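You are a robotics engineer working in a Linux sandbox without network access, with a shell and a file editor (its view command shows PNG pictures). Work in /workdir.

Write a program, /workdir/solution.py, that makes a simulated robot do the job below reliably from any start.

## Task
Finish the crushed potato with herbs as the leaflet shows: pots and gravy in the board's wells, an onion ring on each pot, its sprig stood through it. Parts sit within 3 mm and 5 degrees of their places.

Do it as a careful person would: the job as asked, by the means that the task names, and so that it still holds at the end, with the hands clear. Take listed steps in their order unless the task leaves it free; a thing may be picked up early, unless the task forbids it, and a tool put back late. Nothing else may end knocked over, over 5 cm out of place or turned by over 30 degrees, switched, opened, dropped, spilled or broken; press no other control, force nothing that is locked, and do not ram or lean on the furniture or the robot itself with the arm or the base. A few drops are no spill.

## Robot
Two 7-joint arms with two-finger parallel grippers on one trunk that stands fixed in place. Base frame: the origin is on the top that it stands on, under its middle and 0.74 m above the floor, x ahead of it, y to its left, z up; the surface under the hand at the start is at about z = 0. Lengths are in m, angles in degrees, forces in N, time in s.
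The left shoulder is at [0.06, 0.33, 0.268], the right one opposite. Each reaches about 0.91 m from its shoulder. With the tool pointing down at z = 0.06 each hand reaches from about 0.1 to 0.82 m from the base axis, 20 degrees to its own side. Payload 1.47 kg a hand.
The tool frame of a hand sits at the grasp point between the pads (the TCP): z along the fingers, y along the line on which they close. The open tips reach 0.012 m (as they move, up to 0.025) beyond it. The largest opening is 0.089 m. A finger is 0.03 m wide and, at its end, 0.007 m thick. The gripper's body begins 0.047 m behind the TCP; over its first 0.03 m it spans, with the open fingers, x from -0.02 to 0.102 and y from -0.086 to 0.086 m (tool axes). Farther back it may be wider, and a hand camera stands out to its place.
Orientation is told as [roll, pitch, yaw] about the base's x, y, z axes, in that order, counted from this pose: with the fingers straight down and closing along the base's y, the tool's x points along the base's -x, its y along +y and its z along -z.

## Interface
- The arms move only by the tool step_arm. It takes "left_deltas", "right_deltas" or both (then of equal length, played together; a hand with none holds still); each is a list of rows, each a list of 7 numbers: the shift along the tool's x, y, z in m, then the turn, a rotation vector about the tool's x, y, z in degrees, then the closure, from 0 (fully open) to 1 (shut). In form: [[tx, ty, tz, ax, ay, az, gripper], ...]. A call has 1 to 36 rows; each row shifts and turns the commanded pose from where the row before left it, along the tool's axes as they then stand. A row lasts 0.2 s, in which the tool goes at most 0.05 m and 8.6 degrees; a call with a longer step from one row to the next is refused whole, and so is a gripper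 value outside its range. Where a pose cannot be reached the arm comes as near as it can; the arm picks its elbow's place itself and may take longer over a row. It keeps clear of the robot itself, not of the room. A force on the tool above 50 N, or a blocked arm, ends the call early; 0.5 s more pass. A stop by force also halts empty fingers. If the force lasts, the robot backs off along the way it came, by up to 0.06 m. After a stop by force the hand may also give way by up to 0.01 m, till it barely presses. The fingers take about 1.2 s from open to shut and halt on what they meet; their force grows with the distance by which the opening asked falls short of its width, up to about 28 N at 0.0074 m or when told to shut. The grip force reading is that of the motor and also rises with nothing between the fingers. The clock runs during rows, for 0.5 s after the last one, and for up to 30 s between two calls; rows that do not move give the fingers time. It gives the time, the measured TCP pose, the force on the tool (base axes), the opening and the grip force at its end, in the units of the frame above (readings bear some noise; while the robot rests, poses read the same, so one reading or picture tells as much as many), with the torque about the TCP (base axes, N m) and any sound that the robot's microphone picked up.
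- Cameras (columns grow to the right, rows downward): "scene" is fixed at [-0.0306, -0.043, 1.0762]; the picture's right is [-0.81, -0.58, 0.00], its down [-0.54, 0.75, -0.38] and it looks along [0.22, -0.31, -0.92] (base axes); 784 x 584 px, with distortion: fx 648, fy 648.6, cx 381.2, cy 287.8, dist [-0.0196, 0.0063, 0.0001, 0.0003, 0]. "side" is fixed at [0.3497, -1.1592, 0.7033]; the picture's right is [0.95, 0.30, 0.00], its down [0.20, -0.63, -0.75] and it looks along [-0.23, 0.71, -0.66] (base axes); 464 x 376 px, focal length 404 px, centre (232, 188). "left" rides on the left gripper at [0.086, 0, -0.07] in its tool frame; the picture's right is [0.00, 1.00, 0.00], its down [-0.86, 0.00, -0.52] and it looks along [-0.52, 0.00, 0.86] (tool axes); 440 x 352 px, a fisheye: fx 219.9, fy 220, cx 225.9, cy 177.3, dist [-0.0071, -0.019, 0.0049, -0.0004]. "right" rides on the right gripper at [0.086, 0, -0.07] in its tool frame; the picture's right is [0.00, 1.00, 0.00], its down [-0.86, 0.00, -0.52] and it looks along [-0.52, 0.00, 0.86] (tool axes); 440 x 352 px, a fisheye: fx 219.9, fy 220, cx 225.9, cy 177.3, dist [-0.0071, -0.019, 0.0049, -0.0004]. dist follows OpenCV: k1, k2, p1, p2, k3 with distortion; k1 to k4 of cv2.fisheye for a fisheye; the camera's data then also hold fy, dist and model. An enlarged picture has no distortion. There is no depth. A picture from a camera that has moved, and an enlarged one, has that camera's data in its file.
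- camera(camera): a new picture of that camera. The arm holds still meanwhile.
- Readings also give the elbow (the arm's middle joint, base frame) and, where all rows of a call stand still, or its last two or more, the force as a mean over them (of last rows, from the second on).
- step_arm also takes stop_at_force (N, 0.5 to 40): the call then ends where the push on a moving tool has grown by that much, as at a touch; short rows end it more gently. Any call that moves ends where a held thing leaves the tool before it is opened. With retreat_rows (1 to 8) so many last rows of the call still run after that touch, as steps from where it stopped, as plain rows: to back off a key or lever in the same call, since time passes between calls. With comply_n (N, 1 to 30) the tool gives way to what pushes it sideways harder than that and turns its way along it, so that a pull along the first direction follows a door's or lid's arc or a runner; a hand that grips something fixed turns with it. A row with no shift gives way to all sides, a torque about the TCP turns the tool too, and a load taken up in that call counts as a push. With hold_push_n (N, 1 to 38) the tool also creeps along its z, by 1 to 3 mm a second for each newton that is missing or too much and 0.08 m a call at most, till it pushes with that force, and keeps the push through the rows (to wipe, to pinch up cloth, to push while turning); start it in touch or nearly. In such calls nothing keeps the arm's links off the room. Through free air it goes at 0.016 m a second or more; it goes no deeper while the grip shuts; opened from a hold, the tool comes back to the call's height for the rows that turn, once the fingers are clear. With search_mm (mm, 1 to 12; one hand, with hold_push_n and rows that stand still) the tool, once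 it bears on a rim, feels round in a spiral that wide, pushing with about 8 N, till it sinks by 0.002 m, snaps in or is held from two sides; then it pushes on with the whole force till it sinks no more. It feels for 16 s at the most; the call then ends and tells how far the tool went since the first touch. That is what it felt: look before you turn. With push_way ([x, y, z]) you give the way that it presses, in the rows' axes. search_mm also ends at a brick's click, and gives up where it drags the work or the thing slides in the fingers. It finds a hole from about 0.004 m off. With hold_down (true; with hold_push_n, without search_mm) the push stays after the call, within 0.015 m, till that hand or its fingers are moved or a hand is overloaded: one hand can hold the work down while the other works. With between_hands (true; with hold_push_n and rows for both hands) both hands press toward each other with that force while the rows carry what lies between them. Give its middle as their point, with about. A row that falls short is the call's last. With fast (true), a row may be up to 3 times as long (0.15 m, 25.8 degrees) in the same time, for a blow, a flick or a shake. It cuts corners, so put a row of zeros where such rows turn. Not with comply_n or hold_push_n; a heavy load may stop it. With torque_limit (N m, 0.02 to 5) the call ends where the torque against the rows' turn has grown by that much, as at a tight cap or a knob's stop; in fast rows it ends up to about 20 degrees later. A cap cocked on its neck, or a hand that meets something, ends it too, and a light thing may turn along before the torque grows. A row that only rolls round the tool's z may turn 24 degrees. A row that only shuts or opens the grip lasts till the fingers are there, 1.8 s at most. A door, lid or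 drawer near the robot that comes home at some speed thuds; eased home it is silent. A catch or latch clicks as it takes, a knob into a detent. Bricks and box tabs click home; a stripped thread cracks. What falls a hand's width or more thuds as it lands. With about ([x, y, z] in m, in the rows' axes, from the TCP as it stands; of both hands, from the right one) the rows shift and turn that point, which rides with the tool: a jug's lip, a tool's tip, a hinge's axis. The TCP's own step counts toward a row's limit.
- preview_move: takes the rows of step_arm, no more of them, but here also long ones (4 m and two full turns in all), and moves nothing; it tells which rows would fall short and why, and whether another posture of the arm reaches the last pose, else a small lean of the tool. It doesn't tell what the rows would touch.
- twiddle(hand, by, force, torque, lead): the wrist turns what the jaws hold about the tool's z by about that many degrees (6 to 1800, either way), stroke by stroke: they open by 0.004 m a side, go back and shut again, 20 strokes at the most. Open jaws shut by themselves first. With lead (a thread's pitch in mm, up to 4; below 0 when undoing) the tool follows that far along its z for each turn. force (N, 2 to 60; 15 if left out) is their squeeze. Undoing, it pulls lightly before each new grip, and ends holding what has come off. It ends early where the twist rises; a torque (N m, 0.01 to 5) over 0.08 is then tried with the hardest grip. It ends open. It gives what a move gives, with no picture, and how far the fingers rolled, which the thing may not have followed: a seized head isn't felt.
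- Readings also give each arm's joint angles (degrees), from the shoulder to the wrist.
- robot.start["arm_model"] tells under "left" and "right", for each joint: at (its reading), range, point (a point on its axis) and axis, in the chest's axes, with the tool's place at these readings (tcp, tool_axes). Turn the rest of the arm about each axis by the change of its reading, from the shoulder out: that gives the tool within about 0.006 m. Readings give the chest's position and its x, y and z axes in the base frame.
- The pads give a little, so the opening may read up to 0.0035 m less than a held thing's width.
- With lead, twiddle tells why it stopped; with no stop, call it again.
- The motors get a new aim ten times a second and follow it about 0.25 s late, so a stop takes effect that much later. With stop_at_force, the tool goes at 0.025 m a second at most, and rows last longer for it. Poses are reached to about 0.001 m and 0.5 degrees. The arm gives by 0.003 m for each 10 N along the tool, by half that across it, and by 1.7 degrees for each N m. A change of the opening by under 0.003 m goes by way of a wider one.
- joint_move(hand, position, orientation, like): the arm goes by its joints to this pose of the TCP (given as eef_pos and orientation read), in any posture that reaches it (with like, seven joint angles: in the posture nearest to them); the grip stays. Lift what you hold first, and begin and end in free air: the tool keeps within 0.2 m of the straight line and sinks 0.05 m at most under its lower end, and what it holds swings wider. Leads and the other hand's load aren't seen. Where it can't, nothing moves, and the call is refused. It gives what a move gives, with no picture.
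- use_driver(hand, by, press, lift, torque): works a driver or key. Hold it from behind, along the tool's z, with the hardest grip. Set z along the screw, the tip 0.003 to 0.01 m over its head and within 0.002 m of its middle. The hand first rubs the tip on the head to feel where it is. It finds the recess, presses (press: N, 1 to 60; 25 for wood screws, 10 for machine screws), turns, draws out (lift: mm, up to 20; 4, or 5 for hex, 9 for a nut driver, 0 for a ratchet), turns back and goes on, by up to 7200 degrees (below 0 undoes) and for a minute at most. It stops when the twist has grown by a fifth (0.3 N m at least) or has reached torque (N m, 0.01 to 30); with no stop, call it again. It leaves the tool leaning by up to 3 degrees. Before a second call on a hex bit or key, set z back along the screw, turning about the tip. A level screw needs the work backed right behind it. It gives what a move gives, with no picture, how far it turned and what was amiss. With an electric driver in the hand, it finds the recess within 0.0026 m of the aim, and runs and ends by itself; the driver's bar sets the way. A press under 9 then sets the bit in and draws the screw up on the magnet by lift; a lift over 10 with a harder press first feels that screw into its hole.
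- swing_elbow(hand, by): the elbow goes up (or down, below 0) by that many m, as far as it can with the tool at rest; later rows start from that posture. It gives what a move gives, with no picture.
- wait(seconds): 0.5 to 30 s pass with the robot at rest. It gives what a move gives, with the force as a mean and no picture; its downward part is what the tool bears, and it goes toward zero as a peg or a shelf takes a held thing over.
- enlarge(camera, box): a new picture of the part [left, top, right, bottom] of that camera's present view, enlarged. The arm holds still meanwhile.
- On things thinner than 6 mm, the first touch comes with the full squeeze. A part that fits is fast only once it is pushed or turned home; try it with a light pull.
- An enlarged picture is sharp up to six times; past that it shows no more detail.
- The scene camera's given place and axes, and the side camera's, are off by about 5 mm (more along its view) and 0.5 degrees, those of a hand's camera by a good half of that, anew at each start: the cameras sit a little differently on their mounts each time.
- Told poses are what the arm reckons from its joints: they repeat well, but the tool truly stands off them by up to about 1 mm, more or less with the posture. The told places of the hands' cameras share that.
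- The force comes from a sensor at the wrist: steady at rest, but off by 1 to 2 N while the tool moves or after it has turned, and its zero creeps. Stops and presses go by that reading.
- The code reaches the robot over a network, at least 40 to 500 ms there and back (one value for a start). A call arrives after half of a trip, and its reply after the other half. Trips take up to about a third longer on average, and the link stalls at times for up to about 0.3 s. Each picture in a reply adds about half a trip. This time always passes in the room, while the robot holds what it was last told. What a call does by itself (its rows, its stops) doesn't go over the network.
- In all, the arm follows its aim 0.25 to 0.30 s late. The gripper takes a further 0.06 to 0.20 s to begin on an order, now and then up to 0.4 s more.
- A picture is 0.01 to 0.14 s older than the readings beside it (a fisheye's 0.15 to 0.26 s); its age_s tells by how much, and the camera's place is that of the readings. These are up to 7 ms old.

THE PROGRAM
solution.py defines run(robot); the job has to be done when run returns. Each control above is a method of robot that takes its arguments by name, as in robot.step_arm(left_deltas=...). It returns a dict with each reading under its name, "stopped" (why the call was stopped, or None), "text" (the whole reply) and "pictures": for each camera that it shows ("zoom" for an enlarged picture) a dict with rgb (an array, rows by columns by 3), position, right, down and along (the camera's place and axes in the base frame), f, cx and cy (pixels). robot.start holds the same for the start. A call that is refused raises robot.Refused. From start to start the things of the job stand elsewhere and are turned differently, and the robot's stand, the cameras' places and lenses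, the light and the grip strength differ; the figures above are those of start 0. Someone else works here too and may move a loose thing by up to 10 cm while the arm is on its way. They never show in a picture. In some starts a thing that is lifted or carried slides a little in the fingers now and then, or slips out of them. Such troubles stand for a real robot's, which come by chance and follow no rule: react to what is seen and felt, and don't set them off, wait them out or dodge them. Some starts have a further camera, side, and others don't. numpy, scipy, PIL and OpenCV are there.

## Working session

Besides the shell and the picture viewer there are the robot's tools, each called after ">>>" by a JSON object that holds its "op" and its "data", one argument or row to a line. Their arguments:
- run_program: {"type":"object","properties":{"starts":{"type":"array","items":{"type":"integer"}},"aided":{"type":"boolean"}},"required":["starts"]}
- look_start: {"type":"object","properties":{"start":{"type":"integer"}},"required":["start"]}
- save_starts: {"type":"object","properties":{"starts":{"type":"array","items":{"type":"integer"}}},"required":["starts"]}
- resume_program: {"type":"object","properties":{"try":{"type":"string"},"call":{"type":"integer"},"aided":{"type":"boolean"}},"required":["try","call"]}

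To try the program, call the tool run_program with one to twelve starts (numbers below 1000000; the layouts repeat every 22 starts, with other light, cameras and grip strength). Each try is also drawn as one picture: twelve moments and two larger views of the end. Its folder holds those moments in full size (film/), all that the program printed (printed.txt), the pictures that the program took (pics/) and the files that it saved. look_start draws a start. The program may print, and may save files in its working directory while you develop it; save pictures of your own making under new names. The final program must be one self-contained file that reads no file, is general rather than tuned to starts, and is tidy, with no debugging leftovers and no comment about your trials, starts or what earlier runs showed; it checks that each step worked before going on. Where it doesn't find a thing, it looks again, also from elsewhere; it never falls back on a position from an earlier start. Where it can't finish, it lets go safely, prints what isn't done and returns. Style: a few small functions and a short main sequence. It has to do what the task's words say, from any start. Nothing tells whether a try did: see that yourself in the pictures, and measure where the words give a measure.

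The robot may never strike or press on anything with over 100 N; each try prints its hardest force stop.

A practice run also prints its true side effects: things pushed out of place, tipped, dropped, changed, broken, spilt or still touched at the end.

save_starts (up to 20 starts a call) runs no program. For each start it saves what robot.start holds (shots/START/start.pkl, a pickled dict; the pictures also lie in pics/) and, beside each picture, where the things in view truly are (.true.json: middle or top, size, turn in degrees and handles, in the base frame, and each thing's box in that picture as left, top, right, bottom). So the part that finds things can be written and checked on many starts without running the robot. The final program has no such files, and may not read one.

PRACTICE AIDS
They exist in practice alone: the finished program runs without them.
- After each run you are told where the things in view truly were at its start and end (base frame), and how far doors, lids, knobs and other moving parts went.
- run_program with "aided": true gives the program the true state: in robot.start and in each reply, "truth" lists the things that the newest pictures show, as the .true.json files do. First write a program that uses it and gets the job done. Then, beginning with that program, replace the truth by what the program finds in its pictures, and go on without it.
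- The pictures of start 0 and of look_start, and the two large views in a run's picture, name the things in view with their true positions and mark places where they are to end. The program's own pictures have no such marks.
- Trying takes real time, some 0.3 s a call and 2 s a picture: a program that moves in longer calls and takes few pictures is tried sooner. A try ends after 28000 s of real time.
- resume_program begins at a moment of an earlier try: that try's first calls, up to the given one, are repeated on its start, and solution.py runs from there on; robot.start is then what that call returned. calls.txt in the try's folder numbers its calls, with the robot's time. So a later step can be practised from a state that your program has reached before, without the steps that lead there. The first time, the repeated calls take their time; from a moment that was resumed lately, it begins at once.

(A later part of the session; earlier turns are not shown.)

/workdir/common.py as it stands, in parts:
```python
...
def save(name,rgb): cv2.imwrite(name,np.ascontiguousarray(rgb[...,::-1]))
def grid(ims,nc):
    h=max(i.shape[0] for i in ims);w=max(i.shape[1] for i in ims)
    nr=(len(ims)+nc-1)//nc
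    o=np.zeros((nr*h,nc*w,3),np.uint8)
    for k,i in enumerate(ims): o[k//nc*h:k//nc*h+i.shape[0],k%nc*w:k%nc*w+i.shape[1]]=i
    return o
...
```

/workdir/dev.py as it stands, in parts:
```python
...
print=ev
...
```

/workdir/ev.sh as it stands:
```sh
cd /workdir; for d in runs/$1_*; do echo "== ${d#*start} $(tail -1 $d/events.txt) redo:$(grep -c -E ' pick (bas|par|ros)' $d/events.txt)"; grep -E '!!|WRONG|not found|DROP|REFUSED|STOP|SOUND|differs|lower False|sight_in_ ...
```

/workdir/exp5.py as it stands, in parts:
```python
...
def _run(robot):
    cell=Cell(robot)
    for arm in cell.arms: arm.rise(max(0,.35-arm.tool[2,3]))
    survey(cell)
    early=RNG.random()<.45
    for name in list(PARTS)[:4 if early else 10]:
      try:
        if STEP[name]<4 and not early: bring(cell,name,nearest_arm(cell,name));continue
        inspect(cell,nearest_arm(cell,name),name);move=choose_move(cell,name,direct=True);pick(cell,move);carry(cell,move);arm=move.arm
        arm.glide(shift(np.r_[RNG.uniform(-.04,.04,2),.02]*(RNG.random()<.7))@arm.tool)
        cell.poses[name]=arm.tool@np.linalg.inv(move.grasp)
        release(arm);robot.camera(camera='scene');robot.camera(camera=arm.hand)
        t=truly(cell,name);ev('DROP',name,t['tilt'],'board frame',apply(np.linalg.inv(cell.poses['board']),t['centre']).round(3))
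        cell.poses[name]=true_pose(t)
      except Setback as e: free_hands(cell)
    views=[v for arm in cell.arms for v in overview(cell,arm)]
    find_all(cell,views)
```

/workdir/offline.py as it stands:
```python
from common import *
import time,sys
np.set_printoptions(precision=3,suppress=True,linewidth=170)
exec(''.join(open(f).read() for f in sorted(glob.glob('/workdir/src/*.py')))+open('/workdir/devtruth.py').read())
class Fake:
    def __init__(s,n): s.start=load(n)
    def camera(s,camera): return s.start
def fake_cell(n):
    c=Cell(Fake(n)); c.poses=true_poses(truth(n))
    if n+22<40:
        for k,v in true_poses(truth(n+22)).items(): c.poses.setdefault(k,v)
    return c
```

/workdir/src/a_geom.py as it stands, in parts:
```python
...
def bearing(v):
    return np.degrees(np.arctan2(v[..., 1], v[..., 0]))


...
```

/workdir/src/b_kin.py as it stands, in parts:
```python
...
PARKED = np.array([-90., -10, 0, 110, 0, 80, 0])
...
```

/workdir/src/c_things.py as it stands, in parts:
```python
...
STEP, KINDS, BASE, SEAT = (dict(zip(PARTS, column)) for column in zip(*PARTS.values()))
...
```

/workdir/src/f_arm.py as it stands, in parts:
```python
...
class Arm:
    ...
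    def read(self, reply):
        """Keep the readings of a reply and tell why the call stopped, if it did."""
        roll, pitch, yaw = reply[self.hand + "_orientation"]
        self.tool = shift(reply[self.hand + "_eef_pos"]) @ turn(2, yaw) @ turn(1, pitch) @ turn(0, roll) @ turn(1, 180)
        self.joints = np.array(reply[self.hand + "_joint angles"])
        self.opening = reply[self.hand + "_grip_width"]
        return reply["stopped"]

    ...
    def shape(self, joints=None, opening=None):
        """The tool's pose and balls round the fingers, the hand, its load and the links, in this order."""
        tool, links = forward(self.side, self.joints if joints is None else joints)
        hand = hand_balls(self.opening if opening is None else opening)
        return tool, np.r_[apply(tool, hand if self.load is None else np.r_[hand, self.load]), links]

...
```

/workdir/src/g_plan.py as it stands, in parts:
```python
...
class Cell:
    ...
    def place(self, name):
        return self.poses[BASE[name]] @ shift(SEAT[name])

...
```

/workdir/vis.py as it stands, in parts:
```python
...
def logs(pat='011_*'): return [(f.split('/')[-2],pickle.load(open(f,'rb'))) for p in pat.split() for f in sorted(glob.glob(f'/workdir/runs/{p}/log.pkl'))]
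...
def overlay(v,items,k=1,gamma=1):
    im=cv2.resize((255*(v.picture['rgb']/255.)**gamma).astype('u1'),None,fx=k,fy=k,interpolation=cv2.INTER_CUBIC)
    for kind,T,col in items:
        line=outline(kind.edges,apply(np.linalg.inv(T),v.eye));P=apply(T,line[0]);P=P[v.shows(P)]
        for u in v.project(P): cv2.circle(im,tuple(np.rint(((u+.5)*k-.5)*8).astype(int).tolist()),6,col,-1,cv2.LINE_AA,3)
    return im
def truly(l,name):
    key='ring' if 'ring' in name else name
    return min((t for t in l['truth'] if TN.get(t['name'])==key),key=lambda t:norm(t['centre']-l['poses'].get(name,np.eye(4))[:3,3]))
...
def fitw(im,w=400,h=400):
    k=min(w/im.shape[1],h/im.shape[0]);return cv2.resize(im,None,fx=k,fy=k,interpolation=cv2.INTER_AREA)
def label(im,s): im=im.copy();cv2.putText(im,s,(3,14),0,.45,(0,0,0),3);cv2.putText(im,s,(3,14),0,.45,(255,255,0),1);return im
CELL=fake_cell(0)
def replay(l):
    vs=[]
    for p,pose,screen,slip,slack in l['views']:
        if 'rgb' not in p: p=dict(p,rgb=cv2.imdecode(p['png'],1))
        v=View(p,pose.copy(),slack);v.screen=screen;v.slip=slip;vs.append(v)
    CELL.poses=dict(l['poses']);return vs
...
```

>>> {"op": "run_program", "data": {
  "starts": [88,89,90,91,92,93,94,95],
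  "aided": true
}}

```text
start 88: the program ran to its end; ended at 1733 s after 821 calls; force stops 0; side effects: none; picture: runs/030_start88/film.png
truly, at the start (base frame, m): tasting board middle [0.232, -0.28, 0.015], turned -90.0 degrees; red potato pot middle [0.503, 0.053, 0.023], turned -98.0 degrees; onion ring middle [0.135, -0.681, 0.012], turned -45.0 degrees; parsley sprig middle [0.362, -0.359, 0.017], turned 123.0 degrees; black potato pot middle [0.369, -0.035, 0.023], turned -87.0 degrees; onion ring middle [0.3, -0.757, 0.006], turned -36.0 degrees; purple basil sprig middle [0.418, -0.584, 0.016], turned -137.0 degrees; blue potato pot middle [0.256, -0.029, 0.023], turned -78.0 degrees; onion ring middle [0.366, -0.445, 0.006], turned -33.0 degrees; rosemary sprig middle [0.293, -0.531, 0.058], turned -96.0 degrees; gravy pourer middle [0.12, -0.063, 0.03], turned 67.0 degrees; garnish slate middle [0.096, -0.615, 0.003], turned -66.0 degrees; leaflet middle [0.561, -0.275, 0.133], turned -86.0 degrees; herb stand middle [0.286, -0.588, 0.014], turned -96.0 degrees
truly, at the end (base frame, m): tasting board middle [0.232, -0.28, 0.015], turned -90.0 degrees; red potato pot middle [0.233, -0.155, 0.041], turned -156.0 degrees; onion ring middle [0.235, -0.244, 0.069], turned -39.0 degrees; parsley sprig middle [0.233, -0.156, 0.079], turned -96.0 degrees; black potato pot middle [0.234, -0.244, 0.041], turned -81.0 degrees; onion ring middle [0.233, -0.154, 0.069], turned 56.0 degrees; purple basil sprig middle [0.233, -0.246, 0.081], turned -103.0 degrees; blue potato pot middle [0.232, -0.335, 0.041], turned -117.0 degrees; onion ring middle [0.232, -0.335, 0.069], turned -62.0 degrees; rosemary sprig middle [0.172,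 -0.249, 0.041], turned 18.0 degrees; gravy pourer middle [0.232, -0.42, 0.048], turned -91.0 degrees; garnish slate middle [0.096, -0.615, 0.003], turned -66.0 degrees; steel cross middle [0.224, 0.625, 0.009], turned -82.0 degrees; skewer middle [0.354, 0.663, 0.081], turned -90.0 degrees; skewer middle [0.354, 0.623, 0.081], turned -90.0 degrees; skewer middle [0.354, 0.583, 0.081], turned -90.0 degrees

start 89: the program ran to its end; ended at 1222 s after 620 calls; force stops 0; side effects: none; picture: runs/030_start89/film.png
truly, at the start (base frame, m): tasting board middle [0.264, -0.305, 0.015], turned -94.0 degrees; red potato pot middle [0.046, -0.129, 0.023], turned -141.0 degrees; onion ring middle [0.431, -0.402, 0.006], turned -88.0 degrees; parsley sprig middle [0.444, -0.698, 0.017], turned 25.0 degrees; black potato pot middle [0.395, -0.218, 0.023], turned -149.0 degrees; onion ring middle [0.423, -0.484, 0.006], turned -33.0 degrees; purple basil sprig middle [0.456, -0.59, 0.016], turned 178.0 degrees; blue potato pot middle [0.409, 0.016, 0.023], turned 59.0 degrees; onion ring middle [0.143, -0.587, 0.006], turned 72.0 degrees; rosemary sprig middle [0.332, -0.591, 0.058], turned -87.0 degrees; gravy pourer middle [0.186, -0.064, 0.03], turned 155.0 degrees; garnish slate middle [0.252, -0.647, 0.003], turned -90.0 degrees; herb stand middle [0.334, -0.648, 0.014], turned -87.0 degrees
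truly, at the end (base frame, m): tasting board middle [0.264, -0.305, 0.015], turned -94.0 degrees; red potato pot middle [0.271, -0.18, 0.041], turned -69.0 degrees; onion ring middle [0.271, -0.179, 0.069], turned 86.0 degrees; parsley sprig middle [0.273, -0.18, 0.079], turned -167.0 degrees; black potato pot middle [0.266, -0.268, 0.041], turned -167.0 degrees; onion ring middle [0.262, -0.359, 0.069], turned -85.0 degrees; purple basil sprig middle [0.279, -0.406, 0.046], turned -67.0 degrees; blue potato pot middle [0.261, -0.359, 0.041], turned -15.0 degrees; onion ring middle [0.265, -0.267, 0.069], turned 115.0 degrees; rosemary sprig middle [0.262, -0.361, 0.09], turned -71.0 degrees; gravy pourer middle [0.256, -0.445, 0.048], turned -94.0 degrees; garnish slate middle [0.252, -0.647, 0.003], turned -90.0 degrees; steel cross middle [0.274, 0.575, 0.009], turned -82.0 degrees; herb stand middle [0.334, -0.647, 0.014], turned -87.0 degrees

start 90: the program ran to its end; ended at 1190 s after 610 calls; force stops 0; side effects: none; picture: runs/030_start90/film.png
truly, at the start (base frame, m): tasting board middle [0.262, 0.008, 0.015], turned -91.0 degrees; red potato pot middle [0.423, 0.064, 0.023], turned 79.0 degrees; onion ring middle [0.11, -0.22, 0.006], turned -119.0 degrees; parsley sprig middle [0.169, -0.405, 0.017], turned -13.0 degrees; black potato pot middle [0.336, 0.252, 0.023], turned -64.0 degrees; onion ring middle [0.298, -0.544, 0.006], turned 86.0 degrees; purple basil sprig middle [0.399, -0.156, 0.016], turned 134.0 degrees; blue potato pot middle [0.213, 0.301, 0.023], turned -70.0 degrees; onion ring middle [0.273, -0.352, 0.012], turned 81.0 degrees; rosemary sprig middle [0.385, -0.309, 0.058], turned -90.0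 degrees; gravy pourer middle [0.148, 0.084, 0.03], turned -14.0 degrees; leaflet middle [0.583, -0.028, 0.133], turned -94.0 degrees; herb stand middle [0.385, -0.366, 0.014], turned -90.0 degrees; garnish slate middle [0.267, -0.361, 0.003], turned -94.0 degrees
truly, at the end (base frame, m): tasting board middle [0.262, 0.008, 0.015], turned -91.0 degrees; red potato pot middle [0.265, 0.133, 0.041], turned 91.0 degrees; onion ring middle [0.263, 0.043, 0.069], turned -136.0 degrees; parsley sprig middle [0.351, -0.442, 0.027], turned 18.0 degrees; black potato pot middle [0.262, 0.043, 0.041], turned -88.0 degrees; onion ring middle [0.259, -0.047, 0.069], turned 161.0 degrees; purple basil sprig middle [0.261, 0.041, 0.081], turned 163.0 degrees; blue potato pot middle [0.26, -0.046, 0.041], turned -107.0 degrees; onion ring middle [0.265, 0.134, 0.069], turned -141.0 degrees; rosemary sprig middle [0.385, -0.309, 0.058], turned -90.0 degrees; gravy pourer middle [0.259, -0.132, 0.048], turned -95.0 degrees; sea salt box middle [0.127, -0.835, 0.009], turned -84.0 degrees; gravy stock box middle [0.227, -0.825, 0.009], turned -84.0 degrees; post sleeve middle [0.402, 0.748, 0.101], turned -90.0 degrees; herb rub tin middle [0.327, -0.83, 0.009], turned -90.0 degrees; skewer middle [0.404, 0.833, 0.081], turned -90.0 degrees

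start 91: the program ran to its end; ended at 966 s after 470 calls; force stops 0; side effects: none; picture: runs/030_start91/film.png
truly, at the start (base frame, m): tasting board middle [0.257, 0.05, 0.015], turned -88.0 degrees; red potato pot middle [0.21, 0.385, 0.023], turned 19.0 degrees; onion ring middle [0.168, -0.311, 0.011], turned -63.0 degrees; parsley sprig middle [0.461, -0.103, 0.017], turned -176.0 degrees; black potato pot middle [0.403, 0.166, 0.023], turned -97.0 degrees; onion ring middle [0.389, -0.033, 0.006], turned 86.0 degrees; purple basil sprig middle [0.116, -0.183, 0.016], turned -149.0 degrees; blue potato pot middle [0.408, 0.041, 0.023], turned 63.0 degrees; onion ring middle [0.451, -0.404, 0.006], turned 166.0 degrees; rosemary sprig middle [0.358, -0.193, 0.058], turned -90.0 degrees; gravy pourer middle [0.302, 0.368, 0.03], turned -47.0 degrees; leaflet middle [0.577, 0.17, 0.133], turned -88.0 degrees; herb stand middle [0.357, -0.25, 0.014], turned -90.0 degrees; garnish slate middle [0.225, -0.258, 0.003], turned -105.0 degrees
truly, at the end (base frame, m): tasting board middle [0.257, 0.05, 0.015], turned -88.0 degrees; red potato pot middle [0.253, 0.175, 0.041], turned 9.0 degrees; onion ring middle [0.251, 0.041, 0.047], turned 5.0 degrees; parsley sprig middle [0.461, -0.103, 0.017], turned -176.0 degrees; black potato pot middle [0.255, 0.085, 0.041], turned -111.0 degrees; onion ring middle [0.255, 0.084, 0.069], turned 86.0 degrees; purple basil sprig middle [0.116, -0.183, 0.016], turned -149.0 degrees; blue potato pot middle [0.257, -0.005, 0.041], turned 90.0 degrees; onion ring middle [0.252, 0.174, 0.069], turned -127.0 degrees; rosemary sprig middle [0.358, -0.193, 0.058], turned -90.0 degrees; gravy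 pourer middle [0.261, -0.09, 0.048], turned -88.0 degrees; sea salt box middle [0.127, -0.735, 0.009], turned -84.0 degrees; gravy stock box middle [0.227, -0.725, 0.009], turned -84.0 degrees; herb rub tin middle [0.327, -0.73, 0.009], turned -90.0 degrees; post sleeve middle [0.402, 0.848, 0.101], turned -90.0 degrees

start 92: the program ran to its end; ended at 1058 s after 569 calls; force stops 0; side effects: none; picture: runs/030_start92/film.png
truly, at the start (base frame, m): tasting board middle [0.345, 0.156, 0.015], turned -96.0 degrees; red potato pot middle [0.191, 0.307, 0.023], turned 91.0 degrees; onion ring middle [0.227, -0.07, 0.012], turned -115.0 degrees; parsley sprig middle [0.152, -0.167, 0.017], turned -19.0 degrees; black potato pot middle [0.344, 0.395, 0.023], turned -91.0 degrees; onion ring middle [0.309, -0.306, 0.006], turned -55.0 degrees; purple basil sprig middle [0.2, 0.045, 0.016], turned -142.0 degrees; blue potato pot middle [0.207, 0.144, 0.023], turned 110.0 degrees; onion ring middle [0.119, -0.036, 0.006], turned -101.0 degrees; rosemary sprig middle [0.396, -0.097, 0.058], turned -103.0 degrees; gravy pourer middle [0.214, 0.479, 0.03], turned -122.0 degrees; leaflet middle [0.572, 0.13, 0.133], turned -97.0 degrees; herb stand middle [0.383, -0.152, 0.014], turned -103.0 degrees; garnish slate middle [0.252, -0.147, 0.003], turned -90.0 degrees
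truly, at the end (base frame, m): tasting board middle [0.345, 0.156, 0.015], turned -96.0 degrees; red potato pot middle [0.356, 0.28, 0.041], turned 159.0 degrees; onion ring middle [0.34, 0.101, 0.069], turned 90.0 degrees; parsley sprig middle [0.152, -0.167, 0.017], turned -19.0 degrees; black potato pot middle [0.349, 0.191, 0.041], turned -170.0 degrees; onion ring middle [0.357, 0.281, 0.069], turned -75.0 degrees; purple basil sprig middle [0.351, 0.19, 0.081], turned 144.0 degrees; blue potato pot middle [0.339, 0.101, 0.041], turned 79.0 degrees; onion ring middle [0.35, 0.192, 0.069], turned -53.0 degrees; rosemary sprig middle [0.257, 0.129, 0.011], turned -164.0 degrees; gravy pourer middle [0.332, 0.017, 0.048], turned -94.0 degrees; sea salt box middle [0.127, -0.635, 0.009], turned -84.0 degrees; gravy stock box middle [0.227, -0.625, 0.009], turned -84.0 degrees; herb rub tin middle [0.327, -0.63, 0.009], turned -90.0 degrees

start 93: the program ran to its end; ended at 950 s after 437 calls; force stops 0; side effects: none; picture: runs/030_start93/film.png
truly, at the start (base frame, m): tasting board middle [0.226, -0.337, 0.015], turned 100.0 degrees; red potato pot middle [0.092, -0.075, 0.023], turned -26.0 degrees; onion ring middle [0.43, -0.562, 0.006], turned 93.0 degrees; parsley sprig middle [0.384, -0.475, 0.017], turned 62.0 degrees; black potato pot middle [0.511, -0.011, 0.023], turned -74.0 degrees; onion ring middle [0.378, -0.794, 0.006], turned -106.0 degrees; purple basil sprig middle [0.259, -0.654, 0.022], turned 179.0 degrees; blue potato pot middle [0.234, 0.012, 0.023], turned -161.0 degrees; onion ring middle [0.093, -0.541, 0.006], turned -101.0 degrees; rosemary sprig middle [0.357, -0.61, 0.058], turned -90.0 degrees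; gravy pourer middle [0.382, -0.277, 0.03], turned -70.0 degrees; garnish slate middle [0.265, -0.678, 0.003], turned -97.0 degrees; leaflet middle [0.584, -0.346, 0.133], turned -86.0 degrees; herb stand middle [0.356, -0.667, 0.014], turned -90.0 degrees
truly, at the end (base frame, m): tasting board middle [0.226, -0.338, 0.015], turned 100.0 degrees; red potato pot middle [0.248, -0.46, 0.041], turned -115.0 degrees; onion ring middle [0.233, -0.37, 0.069], turned 108.0 degrees; parsley sprig middle [0.384, -0.475, 0.017], turned 62.0 degrees; black potato pot middle [0.232, -0.37, 0.041], turned -144.0 degrees; onion ring middle [0.248, -0.46, 0.069], turned -84.0 degrees; purple basil sprig middle [0.259, -0.654, 0.022], turned 179.0 degrees; blue potato pot middle [0.215, -0.283, 0.041], turned -170.0 degrees; onion ring middle [0.261, -0.245, 0.036], turned -68.0 degrees; rosemary sprig middle [0.357, -0.61, 0.058], turned -90.0 degrees; gravy pourer middle [0.201, -0.2, 0.048], turned 100.0 degrees; garnish slate middle [0.265, -0.678, 0.003], turned -97.0 degrees; steel cross middle [0.274, 0.575, 0.009], turned -82.0 degrees; herb stand middle [0.356, -0.667, 0.014], turned -90.0 degrees

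start 94: the program ran to its end; ended at 364 s after 157 calls; force stops 0; side effects: none; picture: runs/030_start94/film.png
truly, at the start (base frame, m): tasting board middle [0.215, -0.187, 0.015], turned 92.0 degrees; red potato pot middle [0.352, -0.189, 0.023], turned -40.0 degrees; onion ring middle [0.422, -0.551, 0.006], turned -134.0 degrees; parsley sprig middle [0.128, -0.679, 0.017], turned 3.0 degrees; black potato pot middle [0.097, 0.104, 0.023], turned -161.0 degrees; onion ring middle [0.084, -0.56, 0.006], turned -49.0 degrees; purple basil sprig middle [0.241, -0.54, 0.022], turned -88.0 degrees; blue potato pot middle [0.344, 0.022, 0.023], turned -120.0 degrees; onion ring middle [0.411, -0.706, 0.006], turned 94.0 degrees; rosemary sprig middle [0.281, -0.439, 0.058], turned -74.0 degrees; gravy pourer middle [0.19, 0.163, 0.03], turned -35.0 degrees; leaflet middle [0.592, -0.168, 0.133], turned -84.0 degrees; garnish slate middle [0.195, -0.521, 0.003], turned -74.0 degrees
truly, at the end (base frame, m): tasting board middle [0.215, -0.187, 0.015], turned 92.0 degrees; red potato pot middle [0.161, -0.286, 0.058], turned -169.0 degrees; onion ring middle [0.422, -0.551, 0.006], turned -134.0 degrees; parsley sprig middle [0.128, -0.679, 0.017], turned 3.0 degrees; black potato pot middle [0.097, 0.104, 0.023], turned -161.0 degrees; onion ring middle [0.084, -0.56, 0.006], turned -49.0 degrees; purple basil sprig middle [0.241, -0.54, 0.022], turned -88.0 degrees; blue potato pot middle [0.344, 0.022, 0.023], turned -120.0 degrees; onion ring middle [0.411, -0.706, 0.006], turned 94.0 degrees; rosemary sprig middle [0.281, -0.439, 0.058], turned -74.0 degrees; gravy pourer middle [0.19, 0.163, 0.03], turned -35.0 degrees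; steel cross middle [0.274, 0.675, 0.009], turned -82.0 degrees; garnish slate middle [0.195, -0.521, 0.003], turned -74.0 degrees; skewer middle [0.404, 0.713, 0.081], turned -90.0 degrees; sea salt box middle [0.127, -1.035, 0.009], turned -84.0 degrees; skewer middle [0.404, 0.673, 0.081], turned -90.0 degrees

start 95: the program ran to its end; ended at 241 s after 119 calls; force stops 0; side effects: none; picture: runs/030_start95/film.png
truly, at the start (base frame, m): tasting board middle [0.282, 0.17, 0.015], turned -90.0 degrees; red potato pot middle [0.195, 0.596, 0.023], turned -69.0 degrees; onion ring middle [0.171, 0.106, 0.006], turned -96.0 degrees; parsley sprig middle [0.381, -0.303, 0.017], turned -124.0 degrees; black potato pot middle [0.44, 0.363, 0.023], turned -153.0 degrees; onion ring middle [0.132, 0.016, 0.006], turned 177.0 degrees; purple basil sprig middle [0.415, -0.055, 0.016], turned -131.0 degrees; blue potato pot middle [0.153, 0.197, 0.023], turned -74.0 degrees; onion ring middle [0.135, -0.238, 0.011], turned -38.0 degrees; rosemary sprig middle [0.346, -0.084, 0.058], turned -87.0 degrees; gravy pourer middle [0.243, 0.484, 0.03], turned 98.0 degrees; leaflet middle [0.599, 0.134, 0.133], turned -92.0 degrees; herb stand middle [0.348, -0.141, 0.014], turned -87.0 degrees; garnish slate middle [0.21, -0.173, 0.003], turned -118.0 degrees
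truly, at the end (base frame, m): tasting board middle [0.282, 0.17, 0.015], turned -90.0 degrees; red potato pot middle [0.277, 0.291, 0.05], turned -118.0 degrees; onion ring middle [0.171, 0.106, 0.006], turned -96.0 degrees; parsley sprig middle [0.381, -0.303, 0.017], turned -124.0 degrees; black potato pot middle [0.44, 0.363, 0.023], turned -153.0 degrees; onion ring middle [0.132, 0.016, 0.006], turned 177.0 degrees; purple basil sprig middle [0.415, -0.055, 0.016], turned -131.0 degrees; blue potato pot middle [0.153, 0.197, 0.023], turned -74.0 degrees; onion ring middle [0.135, -0.238, 0.011], turned -38.0 degrees; rosemary sprig middle [0.346, -0.084, 0.058], turned -87.0 degrees; gravy pourer middle [0.243, 0.484, 0.03], turned 98.0 degrees; sea salt box middle [0.127, -0.635, 0.009], turned -84.0 degrees; gravy stock box middle [0.227, -0.625, 0.009], turned -84.0 degrees; herb rub tin middle [0.327, -0.63, 0.009], turned -90.0 degrees
```

```bash
cd /workdir; bash ev.sh 030 125 | grep -v 'SOUND' | sed 's/cpu [0-9]*//; s/board frame//'
```

```text
== 88  1733 Not done: rosemary redo:5
  153  !! pick the fingers did not get the black pot
  310 DROP blue pot [0.223 -0.374 0.053] 0  [ 0.093 -0.009 0.053]
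  310  !! put dropped
  522 sight_in_hand False_ at [ 0.232 -0.42 0.088] lean 0 | err [ 0.1 -0.1 0.7] tilt 0.0 share 0.39 
  650 DROP second ring [0.233 -0.155 0.069] 0  [-0.125 0.002 0.069]
  650  !! put dropped
  848  !! pick the fingers did not get the third ring
  976 DROP third ring [0.234 -0.245 0.069] 0  [-0.035 0.003 0.068]
  976  !! put dropped
 1076 REFUSED joint_move it found no way there; nothing moved {hand: left position: array[ 0.236 -0.328 0.162] orientation: a
 1079 REFUSED joint_move it found no way there; nothing moved {hand: left position: array[ 0.236 -0.328 0.162] orientation: a
 1080 REFUSED joint_move it found no way there; nothing moved {hand: left position: array[ 0.236 -0.328 0.162] orientation: a
 1080  !! put it found no way there; nothing moved
 1094  posture differs [ 57. 16. 10. 93. -8. 63. -13.] [ 63. 44. 14. 68. -5. 62. -27.]
 1094  STOP 1094.1 stopped left hand: the arm was blocked hand on the other arm; the commanded pose is now the measured one
 1096  posture differs [ 55. -2. 8. 111. -3. 62. -4.] [ 63. 44. 14. 68. -5. 62. -27.]
 1096  STOP 1095.8 stopped left hand: the arm was blocked hand on the other arm; the commanded pose is now the measured one
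 1372 DROP rosemary [0.172 -0.249 0.041] 90  [-0.031 -0.059 0.04 ]
 1372  !! put dropped
 1419 find_all [] WRONG [rosemary off 52 tilt 90 z 41] 
 1618  !! pick the rosemary is out of reach
 1716 Setback: not found: rosemary
== 89  1222 Not done: basil redo:3
   47 find_all [] WRONG [parsley off 19 tilt 90 z 17] 
  108 DROP red pot [0.279 -0.179 0.047] 17  [-0.126 0.005 0.049]
  108  !! put dropped
  154 find_all [] WRONG [parsley off 20 tilt 90 z 17] 
  407 DROP first ring [0.372 -0.226 0.006] 0  [-0.086 0.103 0.008]
  407  !! put dropped
  566 DROP second ring [0.264 -0.272 0.069] 0  [-0.032 -0.004 0.069]
  566  !! put dropped
  724 DROP third ring [0.266 -0.269 0.069] 0  [-0.035 -0.002 0.069]
  724  !! put dropped
  870 DROP basil [0.279 -0.406 0.046] 90  [0.101 0.018 0.046]
  870  !! put dropped
  917 find_all [] WRONG [basil off 18 tilt 90 z 46] 
  970 REFUSED joint_move it found no way there; nothing moved {hand: right position: array[ 0.452 -0.267 0.147] orientation: 
  997 lower False 18.5 
 1017 lower False 19.7 
 1155  !! pick the basil is out of reach
 1200 find_all [] WRONG [basil off 30 tilt 90 z 46] 
 1218  !! inspect the basil is not where it was
== 90  1190 Not done: parsley rosemary redo:5
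  296 lower False 9.6 
  313 lower False 10.2 
  330 lower False 9.5 
  331  !! put the gravy does not go down into its place
  460 DROP first ring [0.266 0.132 0.069] 0  [-0.125 -0. 0.069]
  460  !! put dropped
  699 DROP third ring [0.259 -0.047 0.069] 0  [ 0.055 -0. 0.068]
  699  !! put dropped
  821 DROP basil [0.26 0.042 0.081] 4  [-0.034 -0.002 0.08 ]
  821  !! put dropped
 1116  posture differs [-27. -7. -0. 133. 18. 87. -32.] [-36. -16. -7. 143. 16. 85. -12.]
 1116  STOP 1116.3 stopped right hand: the held thing left the tool; the commanded pose is now the measured one
 1116  !! put stopped right hand: the held thing left the tool; the commanded pose is now the measured one
 1185  !! pick the rosemary has been moved
== 91   965 Not done: third ring basil parsley rosemary redo:0
   45 find_all [] WRONG [basil off 24 tilt 90 z 16] 
  198 DROP blue pot [0.259 0.006 0.048] 19  [0.044 0.002 0.048]
  198  !! put dropped
  240 find_all [] WRONG [basil off 17 tilt 90 z 16] 
  320  !! pick the gravy has been moved
  353 find_all [] WRONG [basil off 24 tilt 90 z 16] 
  571 DROP second ring [0.258 0.088 0.069] 0  [-0.038 0.003 0.069]
  571  !! put dropped
  613 find_all [] WRONG [basil off 23 tilt 90 z 16] 
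  722 DROP third ring [0.255 0.084 0.069] 0  [-0.036 -0.001 0.069]
  722  !! put dropped
  767 find_all [third ring] WRONG [basil off 23 tilt 90 z 16] 
  821 find_all [third ring] WRONG [basil off 23 tilt 90 z 16] 
  821 Setback: not found: third ring
  883 find_all [third ring] WRONG [basil off 23 tilt 90 z 16] 
  935 find_all [third ring] WRONG [basil off 24 tilt 90 z 16] 
  935 Setback: not found: third ring
== 92  1057 Not done: parsley rosemary redo:2
   39 find_all [] WRONG [parsley off 23 tilt 90 z 17 basil off 20 tilt 90 z 16] 
  324  !! pick the fingers did not get the first ring
  361 find_all [] WRONG [basil off 21 tilt 90 z 16] 
  415 DROP first ring [0.357 0.281 0.069] 0  [-0.125 -0.001 0.068]
  415  !! put dropped
  452 find_all [] WRONG [basil off 15 tilt 90 z 16] 
  508 DROP second ring [0.357 0.281 0.069] 0  [-0.126 -0. 0.069]
  508  !! put dropped
  544 find_all [] WRONG [basil off 17 tilt 90 z 16] 
  645 DROP third ring [0.349 0.191 0.069] 0  [-0.036 -0. 0.069]
  645  !! put dropped
  847 DROP rosemary [0.257 0.129 0.011] 90  [ 0.035 -0.086 0.01 ]
  847  !! put dropped
  943  !! pick the fingers did not get the rosemary
 1049  !! pick the fingers did not get the rosemary
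== 93   950 Not done: third ring basil parsley rosemary redo:0
  100 DROP red pot [0.254 -0.46 0.047] 16  [-0.127 -0.005 0.048]
  100  !! put dropped
  255  !! pick the fingers did not get the black pot
  350 DROP black pot [0.24 -0.371 0.047] 17  [-0.037 -0.007 0.048]
  350  !! put dropped
  467 lower False 11.2 
  753 DROP third ring [0.261 -0.245 0.036] 180  [ 0.084 -0.051 0.037]
  753  !! put dropped
  860  !! pick the fingers did not get the third ring
  945  !! pick the fingers did not get the third ring
== 94   363 Not done: red pot black pot blue pot gravy first ring second ring third ring basil parsley rosemary redo:0
  100 DROP red pot [0.161 -0.286 0.058] 91  [-0.098 0.056 0.058]
  100  !! put dropped
  209 find_all [blue pot] WRONG [red pot off 359 tilt 91 z 58 parsley off 22 tilt 90 z 17] 
  209 Setback: not found: blue pot
  337 Setback: not found: red pot
== 95   241 Not done: red pot black pot blue pot gravy first ring second ring third ring basil parsley rosemary redo:0
   88 DROP red pot [0.277 0.291 0.05] 75  [-0.121 -0.005 0.052]
   88  !! put dropped
  147  !! inspect the red pot is not where it was
  219  !! inspect the red pot is not where it was
```

```bash
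cd /workdir && grep -H -E 'left the tool|has slipped' runs/*/events.txt runs/*/printed.txt | grep -v -E '!!|Setback' | cut -c1-110; awk '$1>1040 && $1<1150' runs/030_start88/events.txt | cut -c1-260; echo; awk '$1>255 && $1<420' runs/030_start90/events.txt | cut -c1-160; echo;  awk '$1>425 && $1<500' runs/030_start93/events.txt | cut -c1-160
```

```text
runs/028_start83/events.txt:  390  STOP 389.8 stopped right hand: the held thing left the tool; the commanded 
runs/030_start90/events.txt: 1116  STOP 1116.3 stopped right hand: the held thing left the tool; the commanded
runs/011_start7/printed.txt:  STOP 60.0 stopped in row 4 (left hand): the held thing left the tool; the comman
runs/020_start21/printed.txt:  STOP 87.7 stopped (left hand): the held thing left the tool; the commanded pose
runs/020_start21/printed.txt:setback rosemary stopped (left hand): the held thing left the tool; the commanded
runs/027_start69/printed.txt:  STOP 123.5 stopped (left hand): the held thing left the tool; the commanded pos
runs/027_start70/printed.txt:  STOP 141.2 stopped in row 4 (left hand): the held thing left the tool; the comm
 1057 inspect left third ring at [ 0.349 -0.341 0. ] lean 0 | err [-0.6 -0. 0. ] tilt 180.0 share 0.99 cpu 3
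 1057 choose_move third ring left 4.4 True cpu 2
 1076 pick third ring 0.0357 cpu 1
 1076 REFUSED joint_move it found no way there; nothing moved {hand: left position: array[ 0.236 -0.328 0.162] orientation: array[ 0.043 9.747 60.218] like: array[ 63.583 41.44  14.074 71.799 -2.546 60.868 -45. ]}
 1079 REFUSED joint_move it found no way there; nothing moved {hand: left position: array[ 0.236 -0.328 0.162] orientation: array[ 0.043 9.747 60.218] like: array[ 63.583 41.44  14.074 71.799 -2.546 60.868 -45. ]}
 1080 REFUSED joint_move it found no way there; nothing moved {hand: left position: array[ 0.236 -0.328 0.162] orientation: array[ 0.043 9.747 60.218] like: array[ 63.583 41.44  14.074 71.799 -2.546 60.868 -45. ]}
 1080  !! put it found no way there; nothing moved
 1080 Setback: it found no way there; nothing moved
 1094  posture differs [ 57. 16. 10. 93. -8. 63. -13.] [ 63. 44. 14. 68. -5. 62. -27.]
 1094  STOP 1094.1 stopped left hand: the arm was blocked hand on the other arm; the commanded pose is now the measured one
 1096  posture differs [ 55. -2. 8. 111. -3. 62. -4.] [ 63. 44. 14. 68. -5. 62. -27.]
 1096  STOP 1095.8 stopped left hand: the arm was blocked hand on the other arm; the commanded pose is now the measured one
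 1127 find_all []  [] cpu 11
 1127 choose_move third ring right 3.5 True cpu 2
 1148 inspect right third ring at [ 0.326 -0.345 0. ] lean 0 | err [-0.6 0. 0. ] tilt 180.0 share 0.99 cpu 2
 1148 choose_move third ring right 3.6 True cpu 2

  256 pick gravy 0.0449 cpu 1
  259 sight_in_hand True_ at [ 0.258 -0.132 0.089] lean 1 | err [ 0.2 -1.1 1. ] tilt 1.0 share 0.81 cpu 0
  265 lower True 0.8 cpu 0
  268 put cpu 1
  273 inspect right gravy seat [0.1 0.6 0.6] lean 0.2 yaw 161.1 | err [-0.1 -0.4 0.1] tilt 0.0 share 0.98 cpu 2
  273 choose_move gravy right 1.2 True cpu 1
  287 pick gravy 0.0444 cpu 0
  291 sight_in_hand True_ at [ 0.259 -0.133 0.088] lean 1 | err [ 0.3 -0.8 0.1] tilt 1.0 share 0.93 cpu 1
  296 lower False 9.6 cpu 0
  308 sight_in_hand True_ at [ 0.257 -0.133 0.088] lean 1 | err [-1.1 0.1 0.4] tilt 1.0 share 0.76 cpu 4
  313 lower False 10.2 cpu 0
  324 sight_in_hand True_ at [ 0.258 -0.134 0.087] lean 1 | err [-0.4 0. 0.8] tilt 1.0 share 0.77 cpu 4
  330 lower False 9.5 cpu 0
  331  !! put the gravy does not go down into its place
  331 Setback: the gravy does not go down into its place
  382 find_all []  [] cpu 9
  382 choose_move gravy left 0.9 True cpu 1
  413 inspect left gravy seat [-0.4 1.8 0.6] lean 0.0 yaw -2.9 | err [ 0.2 -0.8 0.1] tilt 0.0 share 0.98 cpu 4
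  413 choose_move first ring right 0.5 True cpu 1

  434 inspect left black pot seat [ -2.4 -14.5 9.1] lean 17.9 yaw 87.6 | err [ 0.8 -0.4 0.7] tilt 17.0 share 0.88 cpu 9
  434 choose_move black pot left 3.8 True cpu 1
  459 pick black pot 0.0552 cpu 1
  461 sight_in_hand True_ at [ 0.232 -0.371 0.087] lean 2 | err [0.9 1.7 0. ] tilt 0.0 share 0.65 cpu 1
  467 lower False 11.2 cpu 0
  481 sight_in_hand True_ at [ 0.23 -0.372 0.086] lean 3 | err [ 0.3 -0.5 -0.1] tilt 1.0 share 0.61 cpu 5
  488 lower True 4.0 cpu 0
  491 put cpu 6
```

```bash
cd /workdir && cat > t.py <<'E'
exec(open('vis.py').read())
n,L=logs('030_*90')[0];ims=[]
for l in L:
    if 235<l['t']<420:
        t=truly(l,l['name']);CELL.poses=dict(l['poses']);CELL.poses[l['name']]=l['after']
        print(l['t'],l['tag'],l['name'],'%.2f'%l['share'],(1e3*CELL.place('gravy')[:3,3]).round(1),(1e3*CELL.poses['gravy'][:3,3]).round(1),np.degrees(CELL.poses['gravy'][:2,2]).round(1),round(bearing(CELL.poses['gravy'][:,0])),truly(l,'gravy')['yaw'])
        if l['t']<252 or 290<l['t']<310:
            for v in replay(l): ims.append(label(fitw(overlay(v,[(KINDS[l['name']],l['after'],(255,0,0))],2,.7),360,330),'%d %s'%(l['t'],l['name'])))
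save('o.png',grid(ims[:15],5))
q=np.array([63,44,14,68,-5,62,-27.]);a=CELL.arms[0];tool,sh=a.shape(q,.036);print(tool[:3,3])
o=CELL.arms[1].shape(PARKED)[1];D=cdist(sh[:,:3],o[:,:3])-sh[:,3:]-o[:,3];i,j=np.unravel_index(D.argmin(),D.shape);print(D.min(),i,len(sh),sh[i],o[j])
E
python t.py; awk '$2>1050 && $2<1102' runs/030_start88/calls.txt | tr '\n' ';'
```

```text
246.6 recheck gravy 0.71 [ 258.5 -131.5   18.1] [148.3  84.1   0.1] [0.  0.2] -174 -14.0
259.2 sight_in_hand board 0.95 [ 258.4 -131.9   18. ] [ 258.1 -132.2   88.6] [0.1 0.3] -91 69.0
259.2 sight_in_hand gravy 0.81 [ 258.4 -131.9   18. ] [ 258.  -132.3   88.6] [0.3 0.4] -91 69.0
272.8 inspect board 0.93 [ 258.3 -132.3   18. ] [ 258.6 -131.8   18.7] [-0.1  0.3] -91 69.0
272.8 gauge_round gravy 0.98 [ 258.3 -132.3   18. ] [ 258.9 -132.4   18.6] [-0.2  0.1] 70 69.0
290.9 sight_in_hand board 0.94 [ 258.6 -132.    18. ] [ 257.7 -132.3   88.1] [0.2 0.1] -91 -91.0
290.9 sight_in_hand gravy 0.93 [ 258.6 -132.    18. ] [ 258.9 -133.1   87.6] [0.9 0.5] -91 -91.0
297.2 sight_in_hand board 0.93 [ 258.1 -131.9   18. ] [ 258.9 -133.9   87.5] [1.  0.7] -91 -91.0
308.3 sight_in_hand board 0.90 [ 258.  -131.8   18. ] [ 258.9 -133.9   87.5] [1.  0.7] -91 -91.0
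308.3 sight_in_hand board 0.90 [ 258.  -131.8   18. ] [ 258.9 -133.9   87.5] [1.  0.7] -91 -91.0
308.3 sight_in_hand gravy 0.76 [ 258.  -131.8   18. ] [ 257.3 -133.1   87.9] [1.3 0.4] -92 -91.0
314.8 sight_in_hand board 0.94 [ 258.3 -131.9   17.9] [ 257.1 -133.    88. ] [1.4 0.2] -92 -91.0
324.5 sight_in_hand board 0.90 [ 258.2 -131.8   17.9] [ 257.1 -133.    88. ] [1.4 0.2] -92 -91.0
324.5 sight_in_hand board 0.90 [ 258.1 -131.7   17.9] [ 257.1 -133.    88. ] [1.4 0.2] -92 -91.0
324.5 sight_in_hand gravy 0.77 [ 258.1 -131.7   17.9] [ 257.9 -134.1   87.3] [1.4 0.3] -91 -91.0
413.4 gauge_round gravy 0.30 [ 257.4 -133.2   18. ] [ 261.5 -133.    30. ] [0. 0.] 172 -95.0
413.4 gauge_round gravy 0.10 [ 257.4 -133.2   18. ] [ 261.5 -133.    42. ] [0. 0.] 172 -95.0
413.4 gauge_round gravy 0.98 [ 257.4 -133.2   18. ] [ 259.2 -132.8   18.6] [0.1 0.3] -95 -95.0
[ 0.258 -0.332  0.158]
0.05515577184335772 24 49 [ 0.228 -0.312  0.248  0.03 ] [ 0.06  -0.33   0.268  0.085]
495 1051.8 s joint_move;496 1054.8 s joint_move;497 1055.1 s enlarge;498 1057.2 s joint_move;499 1057.5 s enlarge;500 1062.4 s step_arm;501 1066.0 s joint_move;502 1066.3 s enlarge;503 1067.8 s step_arm;504 1072.8 s step_arm;505 1074.7 s step_arm;506 1076.4 s step_arm;507 1078.7 s joint_move;508 1080.3 s joint_move;509 1086.1 s step_arm;510 1087.2 s step_arm;511 1088.8 s step_arm;512 1090.6 s step_arm;513 1092.5 s step_arm;514 1094.1 s joint_move;515 1095.8 s joint_move;516 1098.0 s joint_move;517 1099.9 s joint_move;518 1100.2 s camera;
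```

View /workdir/o.png

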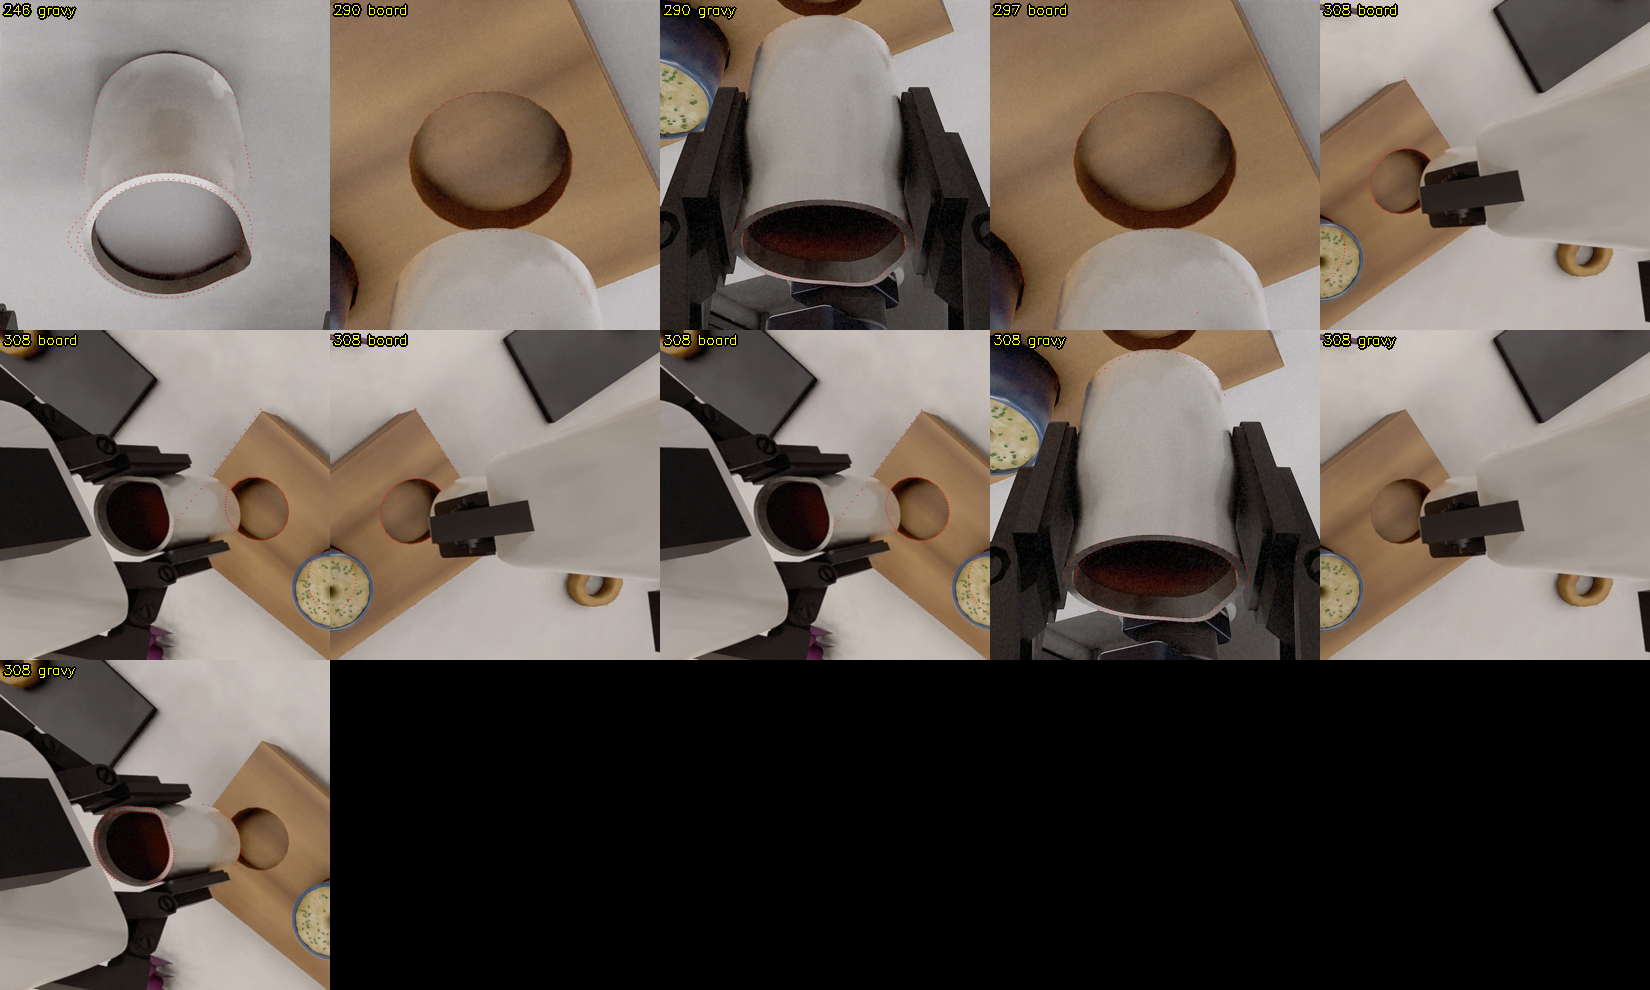

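```bash
cd /workdir && awk '$2>288 && $2<300' runs/030_start90/calls.txt; cat > exp.py <<'E'
def run(robot):
    s=robot.start
    print({k:v for k,v in s.items() if k not in('pictures','arm_model','truth','text')})
    print(robot.wait(seconds=1)['text'])
    robot.camera(camera='scene')
    for c in('side','left','right'):
        try: robot.camera(camera=c)
        except Exception as e: print(e)
E
cp exp.py solution.py
```

```text
146 290.9 s joint_move
147 291.1 s enlarge
148 291.4 s enlarge
149 293.1 s step_arm
150 294.0 s step_arm
151 295.7 s step_arm
152 297.2 s step_arm
153 297.4 s enlarge
154 297.7 s enlarge
```

>>> {"op": "resume_program", "data": {
  "try": "030_start88",
  "call": 514
}}

```text
start 88: the program ran to its end; ended at 1098 s after 5 calls; force stops 0; side effects: none; picture: runs/031_start88/film.png
truly, at the start (base frame, m): tasting board middle [0.232, -0.28, 0.015], turned -90.0 degrees; red potato pot middle [0.503, 0.053, 0.023], turned -98.0 degrees; onion ring middle [0.135, -0.681, 0.012], turned -45.0 degrees; parsley sprig middle [0.362, -0.359, 0.017], turned 123.0 degrees; black potato pot middle [0.369, -0.035, 0.023], turned -87.0 degrees; onion ring middle [0.3, -0.757, 0.006], turned -36.0 degrees; purple basil sprig middle [0.418, -0.584, 0.016], turned -137.0 degrees; blue potato pot middle [0.256, -0.029, 0.023], turned -78.0 degrees; onion ring middle [0.366, -0.445, 0.006], turned -33.0 degrees; rosemary sprig middle [0.293, -0.531, 0.058], turned -96.0 degrees; gravy pourer middle [0.12, -0.063, 0.03], turned 67.0 degrees; garnish slate middle [0.096, -0.615, 0.003], turned -66.0 degrees; leaflet middle [0.561, -0.275, 0.133], turned -86.0 degrees; herb stand middle [0.286, -0.588, 0.014], turned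 -96.0 degrees
truly, at the end (base frame, m): tasting board middle [0.232, -0.28, 0.015], turned -90.0 degrees; red potato pot middle [0.231, -0.154, 0.041], turned -158.0 degrees; onion ring middle [0.234, -0.245, 0.069], turned -37.0 degrees; parsley sprig middle [0.374, -0.352, 0.027], turned 118.0 degrees; black potato pot middle [0.233, -0.245, 0.041], turned -80.0 degrees; onion ring middle [0.231, -0.153, 0.069], turned 54.0 degrees; purple basil sprig middle [0.418, -0.584, 0.016], turned -137.0 degrees; blue potato pot middle [0.232, -0.335, 0.041], turned -117.0 degrees; onion ring middle [0.33, -0.343, 0.006], turned -151.0 degrees; rosemary sprig middle [0.293, -0.531, 0.058], turned -96.0 degrees; gravy pourer middle [0.232, -0.42, 0.048], turned -91.0 degrees; leaflet middle [0.561, -0.275, 0.133], turned -86.0 degrees; garnish slate middle [0.096, -0.615, 0.003], turned -66.0 degrees; herb stand middle [0.286, -0.588, 0.014], turned -96.0 degrees
{'stopped': None, 'clock': 1094.4, 'left_eef_pos': [0.3185, -0.2042, 0.2696], 'left_orientation': [-6.7, 7.4, 97.0], 'left_wrist_force': [-0.1, -0.2, 0.4], 'left_ft_torque': [0.04, 0.01, 0.01], 'left_grip_width': 0.0889, 'left_grip_force': 0.0, 'left_joint angles': [58.0, 15.9, 8.9, 92.7, -7.6, 62.8, -13.3], 'left_elbow': [0.1219, 0.2151, 0.5361], 'right_eef_pos': [0.0604, -0.7563, 0.3359], 'right_orientation': [-0.1, -0.1, 90.2], 'right_wrist_force': [0.3, -0.7, -0.2], 'right_ft_torque': [0.11, 0.04, 0.0], 'right_grip_width': 0.0889, 'right_grip_force': 0.1, 'right_joint angles': [-87.0, -10.2, -2.7, 110.1, -0.4, 80.2, 0.2], 'right_elbow': [0.0569, -0.33, 0.5661], 'chest position': [0.0001, -0.0, 0.2679], 'chest axes': [[1.0, 0.0, 0.0], [0.0, 1.0, 0.0], [0.0, 0.0, 1.0]]}
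clock: 1096.2
left_eef_pos: [0.3184, -0.2042, 0.2695]
left_orientation: [-6.7, 7.4, 97.0]
left_wrist_force: [-0.3, 0.0, 0.4]
left_mean force: [-0.21, 0.06, 0.3]
left_ft_torque: [0.03, -0.02, 0.0]
left_grip_width: 0.0889
left_grip_force: 0.0
left_joint angles: [58.0, 15.9, 8.9, 92.7, -7.6, 62.8, -13.3]
left_elbow: [0.1219, 0.2151, 0.5361]
right_eef_pos: [0.0603, -0.7565, 0.3359]
right_orientation: [-0.1, -0.1, 90.2]
right_wrist_force: [0.2, -0.5, -0.2]
right_mean force: [0.19, -0.57, -0.26]
right_ft_torque: [0.08, 0.02, 0.01]
right_grip_width: 0.0889
right_grip_force: 0.0
right_joint angles: [-87.0, -10.1, -2.7, 110.0, -0.4, 80.2, 0.2]
right_elbow: [0.0569, -0.33, 0.5661]
chest position: [0.0001, -0.0, 0.2679]
chest axes: [[1.0, 0.0, 0.0], [0.0, 1.0, 0.0], [0.0, 0.0, 1.0]]
```

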